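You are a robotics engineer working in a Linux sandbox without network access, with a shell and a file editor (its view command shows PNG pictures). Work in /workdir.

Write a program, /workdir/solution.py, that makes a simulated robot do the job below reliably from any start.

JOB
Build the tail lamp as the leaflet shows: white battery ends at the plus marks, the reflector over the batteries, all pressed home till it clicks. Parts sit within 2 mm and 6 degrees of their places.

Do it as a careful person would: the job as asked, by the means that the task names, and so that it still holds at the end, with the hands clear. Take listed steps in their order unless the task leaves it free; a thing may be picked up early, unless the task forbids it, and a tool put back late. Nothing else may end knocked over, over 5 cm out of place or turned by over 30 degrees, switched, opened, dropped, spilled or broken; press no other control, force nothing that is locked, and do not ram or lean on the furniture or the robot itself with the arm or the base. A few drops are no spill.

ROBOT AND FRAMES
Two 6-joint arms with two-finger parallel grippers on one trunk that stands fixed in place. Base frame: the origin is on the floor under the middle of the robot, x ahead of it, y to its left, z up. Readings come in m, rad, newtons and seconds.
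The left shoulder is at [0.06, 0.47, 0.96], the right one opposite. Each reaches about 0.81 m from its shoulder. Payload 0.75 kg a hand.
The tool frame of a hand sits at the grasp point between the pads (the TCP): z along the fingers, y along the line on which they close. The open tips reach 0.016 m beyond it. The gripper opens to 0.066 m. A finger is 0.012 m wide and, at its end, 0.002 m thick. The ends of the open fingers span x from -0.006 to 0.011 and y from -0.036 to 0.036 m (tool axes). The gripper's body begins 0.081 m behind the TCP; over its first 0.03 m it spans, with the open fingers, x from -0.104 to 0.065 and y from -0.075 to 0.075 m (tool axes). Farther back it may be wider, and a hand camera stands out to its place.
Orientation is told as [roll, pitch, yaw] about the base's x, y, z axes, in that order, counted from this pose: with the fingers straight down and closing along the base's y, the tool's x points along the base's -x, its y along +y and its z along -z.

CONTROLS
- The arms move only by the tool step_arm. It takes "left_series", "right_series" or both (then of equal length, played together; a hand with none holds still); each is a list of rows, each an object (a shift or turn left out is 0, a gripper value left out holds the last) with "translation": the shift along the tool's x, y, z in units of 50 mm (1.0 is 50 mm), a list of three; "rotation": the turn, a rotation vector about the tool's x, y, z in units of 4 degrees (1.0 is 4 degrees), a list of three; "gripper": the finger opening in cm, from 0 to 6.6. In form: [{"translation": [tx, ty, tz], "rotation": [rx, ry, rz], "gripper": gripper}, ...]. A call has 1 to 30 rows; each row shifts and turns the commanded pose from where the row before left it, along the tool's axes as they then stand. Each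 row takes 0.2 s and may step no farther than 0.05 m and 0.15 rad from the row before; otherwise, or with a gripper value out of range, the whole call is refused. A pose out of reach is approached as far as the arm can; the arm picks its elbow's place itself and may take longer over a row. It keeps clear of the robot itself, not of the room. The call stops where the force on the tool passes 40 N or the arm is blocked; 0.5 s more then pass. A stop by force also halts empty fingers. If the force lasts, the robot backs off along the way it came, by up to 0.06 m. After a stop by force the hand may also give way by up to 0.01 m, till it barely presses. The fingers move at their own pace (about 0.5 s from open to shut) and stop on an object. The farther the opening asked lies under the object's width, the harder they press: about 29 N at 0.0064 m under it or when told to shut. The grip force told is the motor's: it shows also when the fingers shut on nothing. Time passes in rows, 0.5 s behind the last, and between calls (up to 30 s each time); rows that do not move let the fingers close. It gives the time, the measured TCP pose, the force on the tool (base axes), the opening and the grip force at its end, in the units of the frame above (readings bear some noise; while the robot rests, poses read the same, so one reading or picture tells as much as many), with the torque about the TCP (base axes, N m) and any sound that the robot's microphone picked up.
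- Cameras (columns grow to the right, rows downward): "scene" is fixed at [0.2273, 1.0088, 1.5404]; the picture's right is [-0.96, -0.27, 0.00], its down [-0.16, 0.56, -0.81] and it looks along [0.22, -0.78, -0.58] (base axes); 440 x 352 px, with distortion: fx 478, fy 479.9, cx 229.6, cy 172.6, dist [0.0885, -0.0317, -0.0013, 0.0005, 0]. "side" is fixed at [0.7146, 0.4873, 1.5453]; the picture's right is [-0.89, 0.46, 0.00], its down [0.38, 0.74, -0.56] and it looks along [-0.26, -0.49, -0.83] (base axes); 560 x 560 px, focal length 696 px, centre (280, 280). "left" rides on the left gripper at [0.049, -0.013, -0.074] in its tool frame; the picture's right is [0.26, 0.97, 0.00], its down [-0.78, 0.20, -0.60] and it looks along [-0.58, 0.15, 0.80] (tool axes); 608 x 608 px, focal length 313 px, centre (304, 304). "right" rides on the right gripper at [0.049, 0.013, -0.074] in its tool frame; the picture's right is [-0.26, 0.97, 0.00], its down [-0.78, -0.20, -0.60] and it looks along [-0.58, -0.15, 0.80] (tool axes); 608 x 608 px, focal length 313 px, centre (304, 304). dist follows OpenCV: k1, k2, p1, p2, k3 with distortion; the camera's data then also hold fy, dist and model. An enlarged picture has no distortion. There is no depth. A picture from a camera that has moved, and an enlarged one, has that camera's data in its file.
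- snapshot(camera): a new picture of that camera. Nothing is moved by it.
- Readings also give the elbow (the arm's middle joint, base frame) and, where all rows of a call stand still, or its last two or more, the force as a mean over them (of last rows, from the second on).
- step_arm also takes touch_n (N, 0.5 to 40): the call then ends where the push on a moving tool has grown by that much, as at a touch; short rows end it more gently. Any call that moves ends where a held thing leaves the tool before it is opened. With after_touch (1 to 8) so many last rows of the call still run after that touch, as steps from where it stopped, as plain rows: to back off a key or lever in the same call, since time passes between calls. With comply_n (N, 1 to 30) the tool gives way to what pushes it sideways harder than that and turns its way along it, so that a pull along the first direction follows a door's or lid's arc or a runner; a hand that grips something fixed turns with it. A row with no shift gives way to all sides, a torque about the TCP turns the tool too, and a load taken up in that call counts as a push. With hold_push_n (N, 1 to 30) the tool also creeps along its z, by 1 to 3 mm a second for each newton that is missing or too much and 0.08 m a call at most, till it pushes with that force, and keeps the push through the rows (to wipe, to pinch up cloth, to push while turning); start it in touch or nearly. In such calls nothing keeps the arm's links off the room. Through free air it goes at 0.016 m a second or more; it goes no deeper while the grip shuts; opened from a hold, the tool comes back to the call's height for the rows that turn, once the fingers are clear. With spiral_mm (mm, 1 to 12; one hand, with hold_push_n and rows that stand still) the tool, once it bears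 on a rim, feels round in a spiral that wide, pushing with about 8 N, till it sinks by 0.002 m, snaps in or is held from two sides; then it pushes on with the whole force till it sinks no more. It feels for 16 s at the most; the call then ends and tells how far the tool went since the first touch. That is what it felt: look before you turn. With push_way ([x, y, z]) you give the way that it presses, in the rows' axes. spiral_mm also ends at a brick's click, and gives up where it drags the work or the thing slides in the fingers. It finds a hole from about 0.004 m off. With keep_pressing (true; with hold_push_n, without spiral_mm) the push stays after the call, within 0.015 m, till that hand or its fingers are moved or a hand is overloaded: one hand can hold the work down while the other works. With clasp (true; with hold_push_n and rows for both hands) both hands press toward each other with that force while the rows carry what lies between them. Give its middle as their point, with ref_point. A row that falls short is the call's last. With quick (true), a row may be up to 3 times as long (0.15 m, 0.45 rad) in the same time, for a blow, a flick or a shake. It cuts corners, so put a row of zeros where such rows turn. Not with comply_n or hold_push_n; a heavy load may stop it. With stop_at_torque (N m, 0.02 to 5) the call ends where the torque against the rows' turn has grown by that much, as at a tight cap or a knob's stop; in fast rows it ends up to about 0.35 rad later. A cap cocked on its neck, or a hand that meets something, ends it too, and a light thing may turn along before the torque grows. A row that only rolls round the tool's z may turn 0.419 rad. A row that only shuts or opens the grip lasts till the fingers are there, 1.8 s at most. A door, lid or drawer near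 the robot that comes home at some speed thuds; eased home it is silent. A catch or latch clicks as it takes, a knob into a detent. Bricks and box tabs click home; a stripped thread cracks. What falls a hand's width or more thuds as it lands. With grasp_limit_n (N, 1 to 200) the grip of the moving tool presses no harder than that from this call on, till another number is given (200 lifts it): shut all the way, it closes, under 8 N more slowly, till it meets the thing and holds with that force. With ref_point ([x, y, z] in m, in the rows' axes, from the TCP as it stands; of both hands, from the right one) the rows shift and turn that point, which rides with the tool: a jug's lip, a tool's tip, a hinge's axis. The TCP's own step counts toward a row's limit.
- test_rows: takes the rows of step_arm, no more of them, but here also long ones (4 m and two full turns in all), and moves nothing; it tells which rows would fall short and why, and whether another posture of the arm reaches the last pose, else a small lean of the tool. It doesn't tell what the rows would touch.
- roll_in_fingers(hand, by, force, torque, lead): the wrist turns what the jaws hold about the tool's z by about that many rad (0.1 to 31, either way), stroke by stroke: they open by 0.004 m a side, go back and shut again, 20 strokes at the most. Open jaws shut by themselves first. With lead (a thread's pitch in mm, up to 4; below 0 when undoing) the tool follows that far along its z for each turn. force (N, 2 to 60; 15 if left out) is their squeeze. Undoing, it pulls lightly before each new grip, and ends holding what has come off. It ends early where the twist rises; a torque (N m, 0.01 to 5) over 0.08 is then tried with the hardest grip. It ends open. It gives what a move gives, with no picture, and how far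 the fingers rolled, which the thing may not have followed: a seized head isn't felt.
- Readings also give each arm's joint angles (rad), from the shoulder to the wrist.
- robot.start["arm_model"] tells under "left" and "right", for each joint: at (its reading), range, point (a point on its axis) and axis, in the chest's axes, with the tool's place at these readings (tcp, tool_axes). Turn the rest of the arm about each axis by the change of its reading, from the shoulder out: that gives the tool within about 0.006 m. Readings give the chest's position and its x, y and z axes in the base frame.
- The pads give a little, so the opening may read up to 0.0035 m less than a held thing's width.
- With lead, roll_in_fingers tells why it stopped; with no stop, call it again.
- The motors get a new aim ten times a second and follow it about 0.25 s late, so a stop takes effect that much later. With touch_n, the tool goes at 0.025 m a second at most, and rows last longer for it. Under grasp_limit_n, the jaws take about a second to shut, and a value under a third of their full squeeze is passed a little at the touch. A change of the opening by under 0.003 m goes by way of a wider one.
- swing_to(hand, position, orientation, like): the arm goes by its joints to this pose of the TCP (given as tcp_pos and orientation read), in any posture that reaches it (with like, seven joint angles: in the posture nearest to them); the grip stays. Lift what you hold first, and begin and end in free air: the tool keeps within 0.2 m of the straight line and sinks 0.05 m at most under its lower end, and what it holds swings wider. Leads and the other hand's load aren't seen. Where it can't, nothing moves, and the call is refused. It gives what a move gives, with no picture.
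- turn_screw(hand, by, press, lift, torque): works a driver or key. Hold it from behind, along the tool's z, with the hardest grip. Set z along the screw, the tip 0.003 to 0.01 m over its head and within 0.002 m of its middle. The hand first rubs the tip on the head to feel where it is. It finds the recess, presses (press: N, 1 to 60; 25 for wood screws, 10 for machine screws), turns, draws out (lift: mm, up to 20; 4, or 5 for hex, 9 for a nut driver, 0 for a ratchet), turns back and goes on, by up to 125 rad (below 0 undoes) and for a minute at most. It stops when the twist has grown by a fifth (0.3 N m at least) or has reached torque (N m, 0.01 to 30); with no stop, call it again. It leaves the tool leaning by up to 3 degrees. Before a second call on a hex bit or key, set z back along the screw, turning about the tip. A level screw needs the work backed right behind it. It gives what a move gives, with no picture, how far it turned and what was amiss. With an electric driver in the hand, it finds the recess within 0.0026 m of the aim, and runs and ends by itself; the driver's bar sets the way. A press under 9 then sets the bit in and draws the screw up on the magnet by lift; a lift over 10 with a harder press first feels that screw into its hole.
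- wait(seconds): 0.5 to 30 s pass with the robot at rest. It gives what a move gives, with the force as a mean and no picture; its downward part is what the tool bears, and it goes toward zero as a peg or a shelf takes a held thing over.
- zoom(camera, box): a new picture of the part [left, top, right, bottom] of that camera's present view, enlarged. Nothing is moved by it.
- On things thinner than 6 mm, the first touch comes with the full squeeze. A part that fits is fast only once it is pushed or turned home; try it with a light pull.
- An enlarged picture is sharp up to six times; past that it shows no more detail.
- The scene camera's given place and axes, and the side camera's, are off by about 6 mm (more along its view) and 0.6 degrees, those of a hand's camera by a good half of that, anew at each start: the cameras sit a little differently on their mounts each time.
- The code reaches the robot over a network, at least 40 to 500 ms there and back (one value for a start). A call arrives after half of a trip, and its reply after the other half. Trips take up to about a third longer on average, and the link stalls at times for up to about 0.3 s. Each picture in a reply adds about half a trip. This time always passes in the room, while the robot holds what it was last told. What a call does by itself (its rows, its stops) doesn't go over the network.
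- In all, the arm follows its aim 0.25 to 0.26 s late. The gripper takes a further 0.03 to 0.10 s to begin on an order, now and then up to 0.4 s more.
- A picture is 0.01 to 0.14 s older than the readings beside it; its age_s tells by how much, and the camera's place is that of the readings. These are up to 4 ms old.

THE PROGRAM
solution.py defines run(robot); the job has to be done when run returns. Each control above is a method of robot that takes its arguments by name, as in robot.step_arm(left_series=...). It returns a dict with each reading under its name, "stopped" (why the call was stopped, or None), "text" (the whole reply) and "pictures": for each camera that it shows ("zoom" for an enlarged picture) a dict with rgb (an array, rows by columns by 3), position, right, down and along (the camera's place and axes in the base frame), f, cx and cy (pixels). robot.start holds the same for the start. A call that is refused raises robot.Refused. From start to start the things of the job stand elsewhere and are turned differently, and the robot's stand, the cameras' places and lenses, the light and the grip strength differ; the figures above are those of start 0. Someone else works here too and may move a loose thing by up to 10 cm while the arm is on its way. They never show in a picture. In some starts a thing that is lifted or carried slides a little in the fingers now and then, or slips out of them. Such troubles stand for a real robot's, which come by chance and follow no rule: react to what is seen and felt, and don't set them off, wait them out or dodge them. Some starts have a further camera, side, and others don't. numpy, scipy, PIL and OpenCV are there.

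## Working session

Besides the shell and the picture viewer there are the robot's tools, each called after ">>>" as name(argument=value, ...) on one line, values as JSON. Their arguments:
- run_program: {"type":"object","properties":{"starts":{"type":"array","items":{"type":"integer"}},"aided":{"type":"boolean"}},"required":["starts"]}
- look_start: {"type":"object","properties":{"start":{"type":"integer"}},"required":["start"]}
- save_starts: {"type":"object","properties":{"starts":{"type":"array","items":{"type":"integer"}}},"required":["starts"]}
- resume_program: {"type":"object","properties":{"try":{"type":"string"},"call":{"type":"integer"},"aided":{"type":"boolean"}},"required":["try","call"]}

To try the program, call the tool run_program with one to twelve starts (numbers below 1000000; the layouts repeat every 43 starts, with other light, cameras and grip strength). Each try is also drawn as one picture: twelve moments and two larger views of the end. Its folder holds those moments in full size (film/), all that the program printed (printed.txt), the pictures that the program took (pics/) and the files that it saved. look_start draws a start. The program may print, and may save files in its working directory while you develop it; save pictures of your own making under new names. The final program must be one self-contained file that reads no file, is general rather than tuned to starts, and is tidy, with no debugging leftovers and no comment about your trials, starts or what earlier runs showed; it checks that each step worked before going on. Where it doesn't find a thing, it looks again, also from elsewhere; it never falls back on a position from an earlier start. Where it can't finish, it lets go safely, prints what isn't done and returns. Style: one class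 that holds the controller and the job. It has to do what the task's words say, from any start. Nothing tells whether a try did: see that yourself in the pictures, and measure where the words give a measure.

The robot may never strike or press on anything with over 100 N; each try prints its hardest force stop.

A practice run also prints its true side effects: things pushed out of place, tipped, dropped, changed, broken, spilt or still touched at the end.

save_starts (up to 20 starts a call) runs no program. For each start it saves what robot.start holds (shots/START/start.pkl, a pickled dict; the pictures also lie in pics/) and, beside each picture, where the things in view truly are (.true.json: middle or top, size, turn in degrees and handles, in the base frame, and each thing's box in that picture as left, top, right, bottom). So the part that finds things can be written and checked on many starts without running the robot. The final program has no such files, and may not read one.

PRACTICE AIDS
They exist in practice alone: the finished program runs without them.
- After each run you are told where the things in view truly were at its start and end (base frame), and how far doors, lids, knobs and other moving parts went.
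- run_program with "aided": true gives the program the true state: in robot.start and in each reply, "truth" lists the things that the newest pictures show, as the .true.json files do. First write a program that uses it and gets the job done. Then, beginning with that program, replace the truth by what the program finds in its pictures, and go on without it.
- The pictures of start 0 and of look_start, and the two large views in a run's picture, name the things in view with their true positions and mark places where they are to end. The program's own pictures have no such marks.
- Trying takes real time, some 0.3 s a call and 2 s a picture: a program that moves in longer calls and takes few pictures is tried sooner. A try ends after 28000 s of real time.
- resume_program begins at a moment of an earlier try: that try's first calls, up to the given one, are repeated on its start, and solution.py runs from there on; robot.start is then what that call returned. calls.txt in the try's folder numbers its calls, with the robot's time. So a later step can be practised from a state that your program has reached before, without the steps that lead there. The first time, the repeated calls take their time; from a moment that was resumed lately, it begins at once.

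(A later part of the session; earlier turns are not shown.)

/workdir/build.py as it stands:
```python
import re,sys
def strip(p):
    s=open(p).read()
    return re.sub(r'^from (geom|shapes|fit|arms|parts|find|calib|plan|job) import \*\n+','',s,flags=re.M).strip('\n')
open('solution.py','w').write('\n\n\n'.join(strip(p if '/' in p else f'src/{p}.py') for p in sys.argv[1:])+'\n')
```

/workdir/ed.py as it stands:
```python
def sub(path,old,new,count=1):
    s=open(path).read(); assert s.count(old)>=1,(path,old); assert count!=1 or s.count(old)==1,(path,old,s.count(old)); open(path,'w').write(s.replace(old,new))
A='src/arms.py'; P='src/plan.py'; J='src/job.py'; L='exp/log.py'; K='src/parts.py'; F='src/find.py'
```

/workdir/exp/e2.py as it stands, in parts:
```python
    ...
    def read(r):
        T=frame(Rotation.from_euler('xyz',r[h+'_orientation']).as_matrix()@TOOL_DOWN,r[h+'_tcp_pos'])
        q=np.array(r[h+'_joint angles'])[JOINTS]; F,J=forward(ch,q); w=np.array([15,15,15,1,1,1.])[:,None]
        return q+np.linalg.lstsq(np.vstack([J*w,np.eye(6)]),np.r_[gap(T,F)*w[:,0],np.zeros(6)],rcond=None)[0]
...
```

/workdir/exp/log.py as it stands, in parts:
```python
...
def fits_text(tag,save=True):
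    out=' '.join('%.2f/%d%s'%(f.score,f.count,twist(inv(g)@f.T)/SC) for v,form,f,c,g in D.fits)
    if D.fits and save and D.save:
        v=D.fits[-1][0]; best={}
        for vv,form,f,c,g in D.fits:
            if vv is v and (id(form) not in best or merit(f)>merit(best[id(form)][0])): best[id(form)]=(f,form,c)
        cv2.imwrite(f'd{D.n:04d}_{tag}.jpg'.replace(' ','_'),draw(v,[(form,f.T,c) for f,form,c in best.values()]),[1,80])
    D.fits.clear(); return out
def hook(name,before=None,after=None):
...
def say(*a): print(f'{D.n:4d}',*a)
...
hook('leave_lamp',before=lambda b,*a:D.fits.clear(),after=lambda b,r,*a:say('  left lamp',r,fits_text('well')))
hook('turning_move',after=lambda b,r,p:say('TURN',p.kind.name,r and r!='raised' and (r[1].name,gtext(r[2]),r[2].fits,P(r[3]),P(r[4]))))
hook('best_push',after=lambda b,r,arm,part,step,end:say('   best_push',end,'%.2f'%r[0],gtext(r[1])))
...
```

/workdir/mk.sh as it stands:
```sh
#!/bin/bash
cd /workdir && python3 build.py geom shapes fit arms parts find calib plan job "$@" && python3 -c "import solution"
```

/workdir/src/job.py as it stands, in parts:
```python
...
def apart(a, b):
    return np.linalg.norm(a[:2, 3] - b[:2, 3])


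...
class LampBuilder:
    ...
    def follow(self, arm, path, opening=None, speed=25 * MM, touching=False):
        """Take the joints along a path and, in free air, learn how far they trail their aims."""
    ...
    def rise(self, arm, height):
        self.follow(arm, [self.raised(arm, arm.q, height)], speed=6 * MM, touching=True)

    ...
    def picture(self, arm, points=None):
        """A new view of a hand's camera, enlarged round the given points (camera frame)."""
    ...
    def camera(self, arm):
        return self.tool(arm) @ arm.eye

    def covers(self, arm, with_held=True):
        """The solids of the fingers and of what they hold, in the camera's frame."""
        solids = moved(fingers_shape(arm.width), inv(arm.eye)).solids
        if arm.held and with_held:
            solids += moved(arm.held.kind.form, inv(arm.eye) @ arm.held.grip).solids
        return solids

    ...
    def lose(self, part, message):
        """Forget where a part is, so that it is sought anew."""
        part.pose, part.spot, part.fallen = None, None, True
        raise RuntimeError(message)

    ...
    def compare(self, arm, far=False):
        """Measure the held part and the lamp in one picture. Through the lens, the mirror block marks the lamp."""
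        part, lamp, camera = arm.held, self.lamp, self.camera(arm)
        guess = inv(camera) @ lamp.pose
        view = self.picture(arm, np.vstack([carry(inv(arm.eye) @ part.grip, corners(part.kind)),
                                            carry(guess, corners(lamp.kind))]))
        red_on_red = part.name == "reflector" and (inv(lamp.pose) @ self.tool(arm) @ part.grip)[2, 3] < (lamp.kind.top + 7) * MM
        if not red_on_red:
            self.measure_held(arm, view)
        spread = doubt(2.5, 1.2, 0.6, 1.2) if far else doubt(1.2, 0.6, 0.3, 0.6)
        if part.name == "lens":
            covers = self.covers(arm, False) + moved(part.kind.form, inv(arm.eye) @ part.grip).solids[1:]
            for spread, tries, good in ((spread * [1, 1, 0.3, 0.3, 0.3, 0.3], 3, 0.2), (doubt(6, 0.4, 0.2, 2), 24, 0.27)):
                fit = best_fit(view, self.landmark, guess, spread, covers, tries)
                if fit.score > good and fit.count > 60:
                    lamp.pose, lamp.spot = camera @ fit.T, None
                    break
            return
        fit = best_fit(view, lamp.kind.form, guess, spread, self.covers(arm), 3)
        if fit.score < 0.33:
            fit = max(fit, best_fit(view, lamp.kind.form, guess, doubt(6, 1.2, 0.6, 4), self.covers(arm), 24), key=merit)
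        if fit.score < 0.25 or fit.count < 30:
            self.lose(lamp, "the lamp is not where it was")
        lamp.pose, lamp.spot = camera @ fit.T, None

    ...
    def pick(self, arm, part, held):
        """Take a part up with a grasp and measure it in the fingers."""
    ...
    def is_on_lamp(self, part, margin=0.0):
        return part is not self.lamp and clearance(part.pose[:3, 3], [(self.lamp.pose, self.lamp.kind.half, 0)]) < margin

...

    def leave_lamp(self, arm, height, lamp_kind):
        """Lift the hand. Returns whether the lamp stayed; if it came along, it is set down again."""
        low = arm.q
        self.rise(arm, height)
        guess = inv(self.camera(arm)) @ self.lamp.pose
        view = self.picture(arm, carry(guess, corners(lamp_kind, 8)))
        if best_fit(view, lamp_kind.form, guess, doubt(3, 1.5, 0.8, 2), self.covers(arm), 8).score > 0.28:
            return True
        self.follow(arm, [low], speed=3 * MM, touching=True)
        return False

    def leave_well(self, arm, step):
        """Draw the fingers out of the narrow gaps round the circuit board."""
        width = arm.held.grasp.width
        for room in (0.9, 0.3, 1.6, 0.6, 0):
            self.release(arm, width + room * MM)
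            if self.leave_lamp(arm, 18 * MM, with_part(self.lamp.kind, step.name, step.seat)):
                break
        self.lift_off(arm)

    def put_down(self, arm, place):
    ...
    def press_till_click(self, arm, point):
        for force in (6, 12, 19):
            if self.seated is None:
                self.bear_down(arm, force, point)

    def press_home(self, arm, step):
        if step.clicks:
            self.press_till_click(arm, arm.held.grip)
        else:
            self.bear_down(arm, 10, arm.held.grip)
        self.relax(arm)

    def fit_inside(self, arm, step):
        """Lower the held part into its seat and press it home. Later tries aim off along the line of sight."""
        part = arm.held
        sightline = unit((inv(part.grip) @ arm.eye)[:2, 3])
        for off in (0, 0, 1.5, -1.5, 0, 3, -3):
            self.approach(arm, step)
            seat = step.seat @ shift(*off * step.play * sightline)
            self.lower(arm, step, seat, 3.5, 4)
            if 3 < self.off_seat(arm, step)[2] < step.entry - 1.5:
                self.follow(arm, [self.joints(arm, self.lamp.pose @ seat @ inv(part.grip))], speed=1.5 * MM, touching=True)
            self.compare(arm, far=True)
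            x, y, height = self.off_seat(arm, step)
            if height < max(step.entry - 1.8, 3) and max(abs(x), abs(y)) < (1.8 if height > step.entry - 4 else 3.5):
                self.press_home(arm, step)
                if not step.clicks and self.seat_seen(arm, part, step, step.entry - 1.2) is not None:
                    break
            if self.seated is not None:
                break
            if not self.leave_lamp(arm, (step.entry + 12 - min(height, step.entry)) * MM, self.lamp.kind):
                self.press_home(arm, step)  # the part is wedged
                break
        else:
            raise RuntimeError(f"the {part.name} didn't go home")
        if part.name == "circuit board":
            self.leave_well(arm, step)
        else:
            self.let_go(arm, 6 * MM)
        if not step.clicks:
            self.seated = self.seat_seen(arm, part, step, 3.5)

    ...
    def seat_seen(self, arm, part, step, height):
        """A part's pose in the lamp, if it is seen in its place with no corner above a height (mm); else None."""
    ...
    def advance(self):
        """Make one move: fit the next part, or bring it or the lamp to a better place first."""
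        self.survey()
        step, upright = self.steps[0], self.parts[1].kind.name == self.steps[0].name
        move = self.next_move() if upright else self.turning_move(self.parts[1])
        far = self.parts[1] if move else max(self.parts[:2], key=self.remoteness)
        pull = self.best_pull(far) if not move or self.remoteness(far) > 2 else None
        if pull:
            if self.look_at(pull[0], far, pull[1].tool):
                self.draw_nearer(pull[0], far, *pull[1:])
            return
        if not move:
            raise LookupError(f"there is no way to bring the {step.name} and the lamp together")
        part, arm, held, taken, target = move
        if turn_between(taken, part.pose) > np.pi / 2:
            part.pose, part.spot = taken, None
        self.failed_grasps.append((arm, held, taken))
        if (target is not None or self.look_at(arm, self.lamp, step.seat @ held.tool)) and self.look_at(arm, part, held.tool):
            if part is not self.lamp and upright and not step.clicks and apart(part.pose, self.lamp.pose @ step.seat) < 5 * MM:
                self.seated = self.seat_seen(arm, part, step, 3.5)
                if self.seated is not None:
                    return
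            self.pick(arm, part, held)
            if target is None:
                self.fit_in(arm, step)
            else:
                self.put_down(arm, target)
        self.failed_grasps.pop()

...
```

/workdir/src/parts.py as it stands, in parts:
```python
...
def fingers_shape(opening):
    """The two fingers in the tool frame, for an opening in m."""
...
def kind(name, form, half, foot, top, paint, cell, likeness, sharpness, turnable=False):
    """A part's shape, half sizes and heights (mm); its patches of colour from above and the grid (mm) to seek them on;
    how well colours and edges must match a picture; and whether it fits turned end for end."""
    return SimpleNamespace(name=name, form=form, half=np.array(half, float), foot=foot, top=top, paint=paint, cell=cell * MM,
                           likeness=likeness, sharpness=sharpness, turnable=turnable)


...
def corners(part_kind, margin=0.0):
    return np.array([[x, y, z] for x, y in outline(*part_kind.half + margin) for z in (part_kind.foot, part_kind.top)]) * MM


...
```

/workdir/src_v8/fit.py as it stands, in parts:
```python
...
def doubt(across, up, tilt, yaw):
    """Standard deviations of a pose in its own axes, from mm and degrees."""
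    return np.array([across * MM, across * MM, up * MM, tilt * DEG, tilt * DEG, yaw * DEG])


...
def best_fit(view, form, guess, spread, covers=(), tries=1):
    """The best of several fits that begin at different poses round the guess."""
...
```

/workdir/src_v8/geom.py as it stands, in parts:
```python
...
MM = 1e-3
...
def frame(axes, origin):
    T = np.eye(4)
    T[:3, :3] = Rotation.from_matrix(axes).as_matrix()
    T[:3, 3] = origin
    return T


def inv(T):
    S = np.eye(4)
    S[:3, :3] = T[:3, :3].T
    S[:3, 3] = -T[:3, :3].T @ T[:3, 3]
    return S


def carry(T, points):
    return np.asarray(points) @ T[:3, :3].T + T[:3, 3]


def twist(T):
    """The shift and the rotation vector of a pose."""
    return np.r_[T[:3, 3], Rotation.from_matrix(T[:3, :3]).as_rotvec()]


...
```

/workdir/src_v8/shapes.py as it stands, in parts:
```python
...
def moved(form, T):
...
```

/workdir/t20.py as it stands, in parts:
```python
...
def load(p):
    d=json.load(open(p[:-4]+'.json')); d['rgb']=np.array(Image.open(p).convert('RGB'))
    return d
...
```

```bash
cd /workdir; for s in 57 60; do grep -B14 -A22 "didn't get round" runs/030_start$s/log.txt | cut -c1-200; echo; done; sed -n '/MOVE reflector/,$p' runs/030_start65/log.txt | cut -c1-220
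```

```text
  84       rel [-1.1  0.8  7.2  0.7  0.4  0.3] F [-5.2 -4.7  3.5] want [ 0.  12.7  0.   0.   0.   0. ] got [-0.2 13.6 -0.6 -0.5 -0.8 -0.1]
  84   lowered [-1.1  0.8  7.2]
  85       rel [ 0.8 -3.6  4.9 -0.5 -0.1 -0. ] F [1.3 0.5 7. ] want [  1.2   5.5  15.9   3.1 -35.9   0.4] got [  0.3   3.    3.3   0.2 -30.2   2.3]
  86   cmp 0.50/104[-0.1 -0.1  0.2  0.   0.2  0.1] 0.31/692[ 0.1 -3.7  0.3  0.3 -0.8 -0.9] 0.49/690[ 1.7 -3.9 -0.   0.3 -0.1 -1.1] REL [-0.6 -0.1  5.2 -0.8  0.2  1.1]
      [call 87 heard snap stopped None ]
  87    bear 6 z 752.9 [-6.  -4.3  6.8]
  90    grip 20.0 -> 19.8
  91       tip [448.4 -59.7 768.4] F [ 1.2  1.3 -4.3]
  92  FIT_IN None seated True clock 232.3
  92 MOVE base left x15 yaw0 lean16 heel0 w58 from (430 -37 737.7 106°) to (402 355 738.2 160°) clock 232.3
  96   sight base far True 0.48/1290[-4.2  2.4  2.2 -0.7  0.8  0.6] 0.32/1285[ 1.6  0.3  2.  -0.4  0.2  1.2] (428 -42 738.3 106°)
  98    home True 1 [-0.5  0.6  2.5  0.   0.3  0.1] q3 0.95
  99   sight base near True 0.46/1200[-0.   0.3  0.1  0.2  0.   0. ] (427 -42 738.3 106°)
 100       tip [422.2 -26.  739.3] F [-0.9  2.8 10.9]
Trouble: the fingers didn't get round the base.
 103    grip 74.1 -> 66.1
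 104       tip [427.5 -32.2 773.7] F [  7.6 -10.2  -3.3]
 104 MOVE base left x30 yaw0 lean16 heel0 w58 from (427 -42 738.3 106°) to (402 355 738.2 160°) clock 271.6
 106   sight base far True 0.50/1254[-0.1 -0.5 -0.1 -0.1 -0.   0.1] 0.50/1254[ 3.1 -0.3 -0.1 -0.1  0.3  1.2] (428 -41 738.1 106°)
 108   sight base near True 0.48/1226[ 0.2  0.2 -0.1  0.1 -0.  -0.1] (427 -41 738.1 106°)
 109       tip [419.4 -12.8 739.6] F [-3.1  5.   5.4]
 111    grip 0.0 -> 57.0
 113   held 0.47/1159[-0.2  0.2  0.2 -0.2  0.  -0.5] width 57.0
 113  put_down (402 355 738.2 160°)
 115   held 0.45/1160[ 0.  -0.  -0.1 -0.  -0.1  0. ] width 57.0
 121    home False 6 [ 0.6 -1.9  0.2 -0.8 -0.5  1.5] q3 2.39
 124    grip 68.0 -> 65.9
 125       tip [381.2 359.8 764.5] F [ 2.3  0.3 -5.8]
 127   sight base far True 0.44/1238[-0.6 -1.  -0.7  0.  -0.   0.1] 0.15/1259[ 4.   0.2 -1.5 -1.8  0.1 -2. ] (406 351 737.6 159°)
 127 MOVE circuit board left x0 yaw-90 lean-0 heel0 w38 from (323 237 755.0 -80°) to None clock 324.9
 129   sight base far True 0.46/1221[-0.7 -0.5 -0.2 -0.   0.3  0.1] 0.46/1221[ 1.  -3.1 -0.2 -0.   0.4 -6.4] (406 351 737.2 159°)
 132   sight circuit board far True 0.54/368[-1.9 -1.2  0.8 -0.3 -0.  -0.2] 0.54/368[ 0.4  0.4  0.8 -0.4 -0.  -5.2] (324 237 756.5 -80°)
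 134   sight circuit board near True 0.56/391[ 0.9  0.5 -0.3  0.  -0.1  0.1] (324 237 756.1 -80°)
 135    grip 52.0 -> 52.1
 136    home True 1 [ 0.7  0.7  0.2 -0.2 -0.  -0.3] q3 2.08
 137       tip [324.6 236.  756.8] F [-4.9  2.9  2.4]
 139    home True 2 [-0.2 -0.8 -0.3 -0.3 -0.1 -0.1] q3 2.08

  37   cand battery 0.47/159 0.48/147 | batt(346 -95 755.3 109°)1.34/0.47 batt(304 -110 755.2 -71°)1.34/0.48
  38   cand lens 0.35/755 0.61/754 | lens(506 -139 738.7 -68°)1.43/0.61
  40  eye right 0.63/446[ 1.   0.5  3.9  0.   0.2 -0.1]
  42   cand base 0.34/1702 0.53/1657 0.07/1676 0.06/1626 | base(494 44 732.4 -116°)1.27/0.53
  43   cand lens 0.35/785 0.65/755 | lens(505 -137 738.6 -68°)1.45/0.65
  43 GROUND [ 247.9 -185.1] [553.3 393.2]
  43 SURVEY base(490 61 741.0 -115°) battery(301 -95 758.7 -70°) battery(344 -80 758.8 110°) circuit board(282 222 758.2 -93°) mirror block(279 28 740.6 39°) seal(364 184 759.3 87°) lens(504 -120 740.
  43 MOVE base right x30 yaw0 lean32 heel0 w58 from (490 61 741.0 -115°) to (383 25 740.9 -120°) clock 84.3
  45   sight base far True 0.51/1497[-0.5  4.2 -0.1  0.5  0.3 -0.5] 0.39/1509[-4.5 -0.2  0.3  0.6  1.4  4.4] (491 63 740.3 -115°)
  47   sight base near True 0.48/1435[ 0.2 -0.1 -0.1  0.   0.   0. ] (491 62 740.3 -115°)
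  50    home True 3 [ 0.1 -0.   1.3 -0.   0.  -0.1] q3 1.09
  51       tip [479.2  36.9 744. ] F [-10.5 -10.3   7.6]
  52       tip [480.6  37.1 743.8] F [-6.4 -7.9  8.9]
  53       tip [483.2  39.3 744. ] F [-2.4 -3.1  7.2]
Trouble: the fingers didn't get round the base.
  56    grip 73.8 -> 65.8
  57       tip [481.4  39.2 767. ] F [ 9.8 10.6 -4.8]
  57 MOVE base left x-30 yaw180 lean16 heel0 w58 from (491 62 740.3 -115°) to (383 25 740.1 -100°) clock 139.7
  61   sight base far True 0.48/1571[-0.1  1.9  1.7  0.2 -0.3  0.2] 0.48/1571[ 3.1 -2.   1.7  0.7 -0.1  4.9] (492 61 740.3 -115°)
  63    home True 1 [-0.3 -1.  -2.5 -0.1  0.   0.1] q3 0.86
  64   sight base near True 0.48/1536[ 0.1  0.3  0.7  0.1 -0.  -0. ] (492 61 740.6 -115°)
  65       tip [503.8  88.  741.8] F [-7.7  6.5  7.2]
  67    grip 0.0 -> 56.9
  69   held 0.46/1454[ 0.7  0.2 -0.6  0.3  0.1  0.3] width 56.9
  69  put_down (383 25 740.1 -100°)
  71   held 0.39/1455[ 0.1 -0.  -0.  -0.  -0.  -0. ] width 56.9
  73    home True 2 [ 0.5  0.5 -1.1 -0.1 -0.1 -0.4] q3 1.43
  77    grip 68.0 -> 65.8
  78       tip [385.9  57.5 756.6] F [ 3.6 -4.1 -4.7]
  80   sight base far True 0.45/1542[ 0.1  0.3 -0.8  0.4 -0.1  0. ] 0.45/1542[ 5.1  0.7 -0.8  0.4 -0.1  5.6] (384 26 739.2 -99°)
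  80 MOVE battery left x0 yaw180 lean16 heel0 w14 from (303 -94 757.5 -70°) to None clock 198.1
  82   sight base far True 0.46/1570[ 0.5  0.3  0.4  0.1 -0.1  0. ] 0.46/1570[ 1.7 -0.3  0.4  0.5 -0.2  5.6] (384 25 739.7 -99°)
  84   sight battery far True 0.47/162[ 1.  -2.1  2.8 -0.   1.2 -0. ] 0.48/162[-2.2  0.9  2.8  0.   1.5  4.8] (301 -94 758.0 -70°)
  86   sight battery near True 0.47/164[-0.6  0.9 -0.1 -0.   0.6  0.5] (302 -93 758.0 -70°)
  87    grip 28.0 -> 28.3
  88    home True 1 [ 0.2 -0.2  0.7 -0.1  0.4  0.3] q3 0.93
  89       tip [302.  -92.6 759.3] F [-5.4 14.2  2.2]

 271 MOVE reflector right x0 yaw0 lean8 heel0 w44 from (417 -9 755.5 -79°) to None clock 626.3
 273   sight base far True 0.64/574[ 0.1  2.7 -0.2  0.3  0.2 -0.1] 0.64/574[ 8.9 -0.6 -0.3  0.1  0.2 -8.5] (318 -25 737.6 -83°)
 275   sight reflector far True 0.69/234[-0.6  1.6  0.3  0.5 -0.4 -0.1] 0.69/234[ 2.4  0.8  0.3  0.3 -0.2 -3.8] (419 -8 755.8 -79°)
 277   sight reflector near True 0.66/234[-0.  -0.3  0.  -0.1 -0.   0.1] (418 -8 755.9 -79°)
 278    grip 58.0 -> 58.0
 279    home True 1 [ 0.2 -0.4  0.9  0.  -0.   0.1] q3 0.91
 280       tip [418.5  -8.2 762.1] F [0.  1.6 2.6]
 282    home True 2 [ 0.8  0.  -0.5  0.1 -0.1 -0.3] q3 0.91
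 283    grip 0.0 -> 43.1
 285   held 0.69/200[-0.2  0.  -0.2  0.2  0.1 -0.2] width 43.1
 287   cmp 0.59/162[-0.2 -0.4  0.2  0.  -0.1  0. ] REL [ 2.5 -2.6  8.3 -0.4 -0.6  0.2]
 288    home True 1 [ 1.   0.2 -5.1 -0.4 -0.3 -0.2] q3 1.30
      [call 292 heard None stopped stopped in row 5 (right hand): the held thing left the tool; the commanded pose is now the measured one ]
 292    home raised 3 [-3.1  0.1 -3.3 -0.   1.3 -1.1] q3 1.28
 292  FIT_IN raised seated False clock 669.6
Trouble: the reflector is not in the fingers.
 294    grip 30.0 -> 29.9
 295       tip [315.   -0.8 809.3] F [-0.3 -0.7 -4.4]
 295 MOVE reflector left x0 yaw180 lean-0 heel0 w44 from (315 1 770.3 -83°) to None clock 674.6
 298   sight base far True 0.48/762[ 2.2 -0.1 -0.5 -0.1 -0.2  0.2] 0.48/762[ 2.9 -1.7 -0.5 -0.1 -0.2 -8.3] (318 -27 737.5 -83°)
 300   sight reflector far True 0.61/233[2.  0.1 0.7 0.  0.4 0.4] 0.61/233[-1.1 -2.7  0.7 -0.   0.4  6.9] 0.60/233[-1.   0.1  2.4 -0.1  2.6 -0. ] (315 -1 771.0 -83°)
 302   sight reflector near True 0.55/232[-0.1  0.1 -0.5  0.1 -0.4  0. ] 0.55/231[ 0.   0.  -0.   0.1 -0.   0. ] (315 -0 770.5 -83°)
 303    grip 58.0 -> 58.0
 304       tip [316.3  -2.4 775.7] F [0.4 0.4 1.2]
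 305    grip 0.0 -> 43.0
 307   held 0.62/198[-0.1  0.   0.6  0.   0.4 -0.6] width 43.0
 309   cmp 0.57/199[ 0.1  0.1 -0.2 -0.2 -0.2 -0.1] 0.65/392[-0.5  1.7 -0.2 -0.1  0.1 -0.1] REL [ 1.9 -0.1 17.8  0.2 -0.1 -0.1]
      [call 318 heard None stopped stopped in row 12 (left hand): the held thing left the tool; the commanded pose is now the measured one ]
 318    home raised 8 [-0.6  0.3  0.   0.3  0.1 -0.1] q3 1.12
 318  FIT_IN raised seated False clock 733.1
Trouble: the reflector is not in the fingers.
 320    grip 30.0 -> 30.2
 321       tip [315.5  -1.8 805. ] F [ 0.7 -0.4 -3.9]
 321 MOVE reflector right x0 yaw-90 lean-0 heel0 w52 from (315 -0 770.5 -83°) to None clock 739.0
 324   sight base far True 0.38/913[-1.6  7.9  0.7  3.8 -0.2 -4.1] 0.44/925[ 2.5 -5.6  0.2  0.1 -0.1  2.6] (327 -23 737.7 -87°)
 326   sight reflector far True 0.49/240[-2.2  6.8  6.  -0.9 -0.9 -4.4] 0.56/240[-2.  -6.8 11.3 -0.2  0.1  2.7] 0.55/240[ 0.2 -0.4  1.  -1.1 -0.1 -0.1] (320 5 781.8 -87°)
 328   sight reflector near True 0.55/241[-0.9 -0.4 -0.8 -2.3  0.4  0.2] 0.57/241[-0.  -0.2  0.4 -0.6  0.6  0.2] (320 6 781.4 -87°)
 330    home True 2 [-0.2 -0.1  0.1 -0.3 -0.1 -0.1] q3 1.08
 331       tip [320.6   6.8 787.3] F [-2.4 -4.7  1.6]
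 332    grip 0.0 -> 0.1
Trouble: the fingers didn't close on the reflector.
 334    grip 30.0 -> 30.1
 335       tip [319.5   6.4 811.6] F [-1.  -1.5 -3.9]
 335 MOVE reflector right x0 yaw0 lean-0 heel0 w44 from (320 6 781.4 -87°) to None clock 779.2
 337   sight base far True 0.45/578[ 0.3 -0.  -0.3  0.1  0.3 -0. ] 0.36/584[ 5.  -1.2 -0.2  0.1  0.6  2.6] (327 -24 737.4 -87°)
 339   sight reflector far True 0.53/280[ 4.6  5.2 -5.1  0.2  0.7  0.7] 0.40/239[ 1.3 -2.7 -3.5  0.1 -0.1  2.7] 0.58/279[-0.1  0.  -0.7  0.4  4.1 -0.1] (325 1 775.3 -87°)
 341   sight reflector near True 0.40/232[ 1.8  0.5 -1.9  1.3 -0.8  0.7] 0.38/241[-0.5  0.2 -1.6  0.  -1.5  2.6] 0.64/233[-2.4 -0.1 -1.4  0.7 -6.2  0.3] (325 2 772.0 -85°)
 342    grip 58.0 -> 58.2
 344    home True 2 [-0.7 -0.4 -1.  -0.2 -0.3 -0.1] q3 1.07
 345       tip [326.    2.9 778.4] F [ -6.4 -11.1   1. ]
 346    home True 1 [-1.6 -0.1  1.6  0.1  0.5  0.2] q3 1.06
 347    grip 0.0 -> 43.0
 349   held 0.66/199[ 0.6 -0.  -0.6  0.2  0.3 -0.1] width 43.0
 351   cmp 0.58/199[-0.1  0.1 -0.1 -0.2  0.1  0.1] 0.62/192[-0.2 -0.1  0.1  0.1  0.2  0.1] REL [-0.8 -0.2 17.7 -0.3  0.1  0.3]
 359    home True 7 [ 0.3 -0.2 -0.5 -0.  -0.2  0. ] q3 1.09
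 360   cmp 0.59/197[ 0.1 -0.1 -0.1  0.   0.  -0. ] REL [-1.4  0.9  6.4  0.   0.2 -0. ]
 361       rel [-0.5  0.6  1.3 -0.1  0.  -0. ] F [0.8 1.2 3.7] want [ 0. 15.  0.  0.  0.  0.] got [-0.4  7.6  3.4 -0.2 -7.7  0.1]
 361   lowered [-0.5  0.6  1.3]
 362   cmp 0.61/211[-0.3  0.4  0.1 -0.1 -0.1 -0.1] REL [-0.2  0.1  1.2  0.   0.1  0.1]
      [call 363 heard snap stopped None ]
 363    bear 6 z 769.3 [-1.9 -4.1  9. ]
 366    grip 50.0 -> 50.2
 367       tip [324.2  -0.7 791.9] F [-0.5 -0.9 -4.3]
 368  FIT_IN None seated True clock 852.2
The lamp is built.
 369 END clock 858.1
```

```bash
cd /workdir; python3 - <<'EOF'
from ed import *
sub(J,'''        """The solids of the fingers and of what they hold, in the camera's frame."""
        solids = moved(fingers_shape(arm.width), inv(arm.eye)).solids
        if arm.held and with_held:
            solids += moved(arm.held.kind.form, inv(arm.eye) @ arm.held.grip).solids
''','''        """The solids of the fingers and of what they hold, in the camera's frame. The lens's body hides nothing."""
        solids = moved(fingers_shape(arm.width), inv(arm.eye)).solids
        if arm.held and with_held:
            solids += moved(arm.held.kind.form, inv(arm.eye) @ arm.held.grip).solids[int(arm.held.name == "lens"):]
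''')
sub(J,'''            covers = self.covers(arm, False) + moved(part.kind.form, inv(arm.eye) @ part.grip).solids[1:]
            for spread, tries, good in ((spread * [1, 1, 0.3, 0.3, 0.3, 0.3], 3, 0.2), (doubt(6, 0.4, 0.2, 2), 24, 0.27)):
                fit = best_fit(view, self.landmark, guess, spread, covers, tries)
''','''            for spread, tries, good in ((spread * [1, 1, 0.3, 0.3, 0.3, 0.3], 3, 0.2), (doubt(6, 0.4, 0.2, 2), 24, 0.27)):
                fit = best_fit(view, self.landmark, guess, spread, self.covers(arm), tries)
''')
s=open(J).read()
a=s.index('    def leave_lamp('); b=s.index('    def leave_well(')
s=s[:a]+'''    def holds_fast(self, arm):
        """Whether the lamp hangs from the lifted part with that in its seat. Then it is home, even if no click was heard."""
        step, lamp = self.steps[0], self.lamp.kind
        guess = inv(arm.eye) @ arm.held.grip @ inv(step.seat)
        view = self.picture(arm, carry(guess, corners(lamp, 5)))
        fit = best_fit(view, self.landmark if step.name == "lens" else lamp.form, guess, doubt(1, 1, 1, 1), self.covers(arm), 8)
        off = twist(inv(fit.T @ step.seat) @ guess @ step.seat)[:3]
        if step.clicks and fit.score > 0.3 and np.abs(off).max() < 1.8 * MM:
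            self.seated = step.seat
        return self.seated is not None

    def leave_lamp(self, arm, height, lamp_kind):
        """Lift the hand. Returns whether the lamp stayed; if it came along, it is set down again."""
        low, came = arm.q, inv(self.camera(arm)) @ self.lamp.pose
        self.rise(arm, height)
        stayed = inv(self.camera(arm)) @ self.lamp.pose
        view = self.picture(arm, carry(stayed, corners(lamp_kind, 10)))
        fit = max((best_fit(view, lamp_kind.form, guess, doubt(3, 1.5, 0.8, 2), self.covers(arm), 8)
                   for guess in (stayed, came)), key=merit)
        if fit.score > 0.28 and (inv(stayed) @ fit.T)[2, 3] < 5 * MM:
            return True
        if arm.held:
            self.holds_fast(arm)
        self.follow(arm, [low], speed=3 * MM, touching=True)
        return False

'''+s[b:]
open(J,'w').write(s)
sub(J,"self.press_home(arm, step)  # the part is wedged","self.press_home(arm, step)  # it may be only wedged")
sub(J,'''        if self.seated is None:
            raise RuntimeError(f"the {step.name} is not down in its place")''','''        if self.seated is None:
            self.parts[1].fallen = True
            raise RuntimeError(f"the {step.name} is not down in its place")''')
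sub(J,'''            raise LookupError(f"there is no way to bring the {step.name} and the lamp together")''',
'''            self.lamp.pose = None
            self.lose(self.parts[1], f"there is no way to bring the {step.name} and the lamp together")''')
sub(J,'''            if part is not self.lamp and upright and not step.clicks and apart(part.pose, self.lamp.pose @ step.seat) < 5 * MM:
                self.seated = self.seat_seen(arm, part, step, 3.5)
                if self.seated is not None:
                    return
            self.pick(arm, part, held)
            if target is None:
''','''            on_lamp = upright and self.is_on_lamp(part)
            if on_lamp and not step.clicks and apart(part.pose, self.lamp.pose @ step.seat) < 5 * MM:
                self.seated = self.seat_seen(arm, part, step, 3.5)
                if self.seated is not None:
                    return
            self.pick(arm, part, held)
            if on_lamp and self.holds_fast(arm):
                self.put_down(arm, part.home)
            elif target is None:
''')
sub(L,"hook('turning_move'","hook('holds_fast',after=lambda b,r,*a:say('  holds_fast',r,fits_text('fast')))\nhook('turning_move'")
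EOF
python3 - <<'EOF'
import pickle
for n in (1,2,4,7):
    s=pickle.load(open(f'/workdir/shots/{n}/start.pkl','rb')); print(n,s['left_tcp_pos'])
EOF
```

```text
1 [0.3306, 0.1259, 1.017]
2 [0.4671, 0.369, 1.0256]
4 [0.3329, 0.1173, 0.9961]
7 [0.2626, 0.1235, 1.073]
```

```bash
cd /workdir; cat > exp/deaf.py <<'EOF'
_note=LampBuilder.note
def _deaf(self,reply):
    if round(self.robot.start['left_tcp_pos'][0],4) in (0.3306,0.4671,0.3329,0.2626): reply={**reply,'heard':None}
    _note(self,reply)
LampBuilder.note=_deaf
EOF
./mk.sh exp/log.py exp/deaf.py
```

```text
(no output)
```

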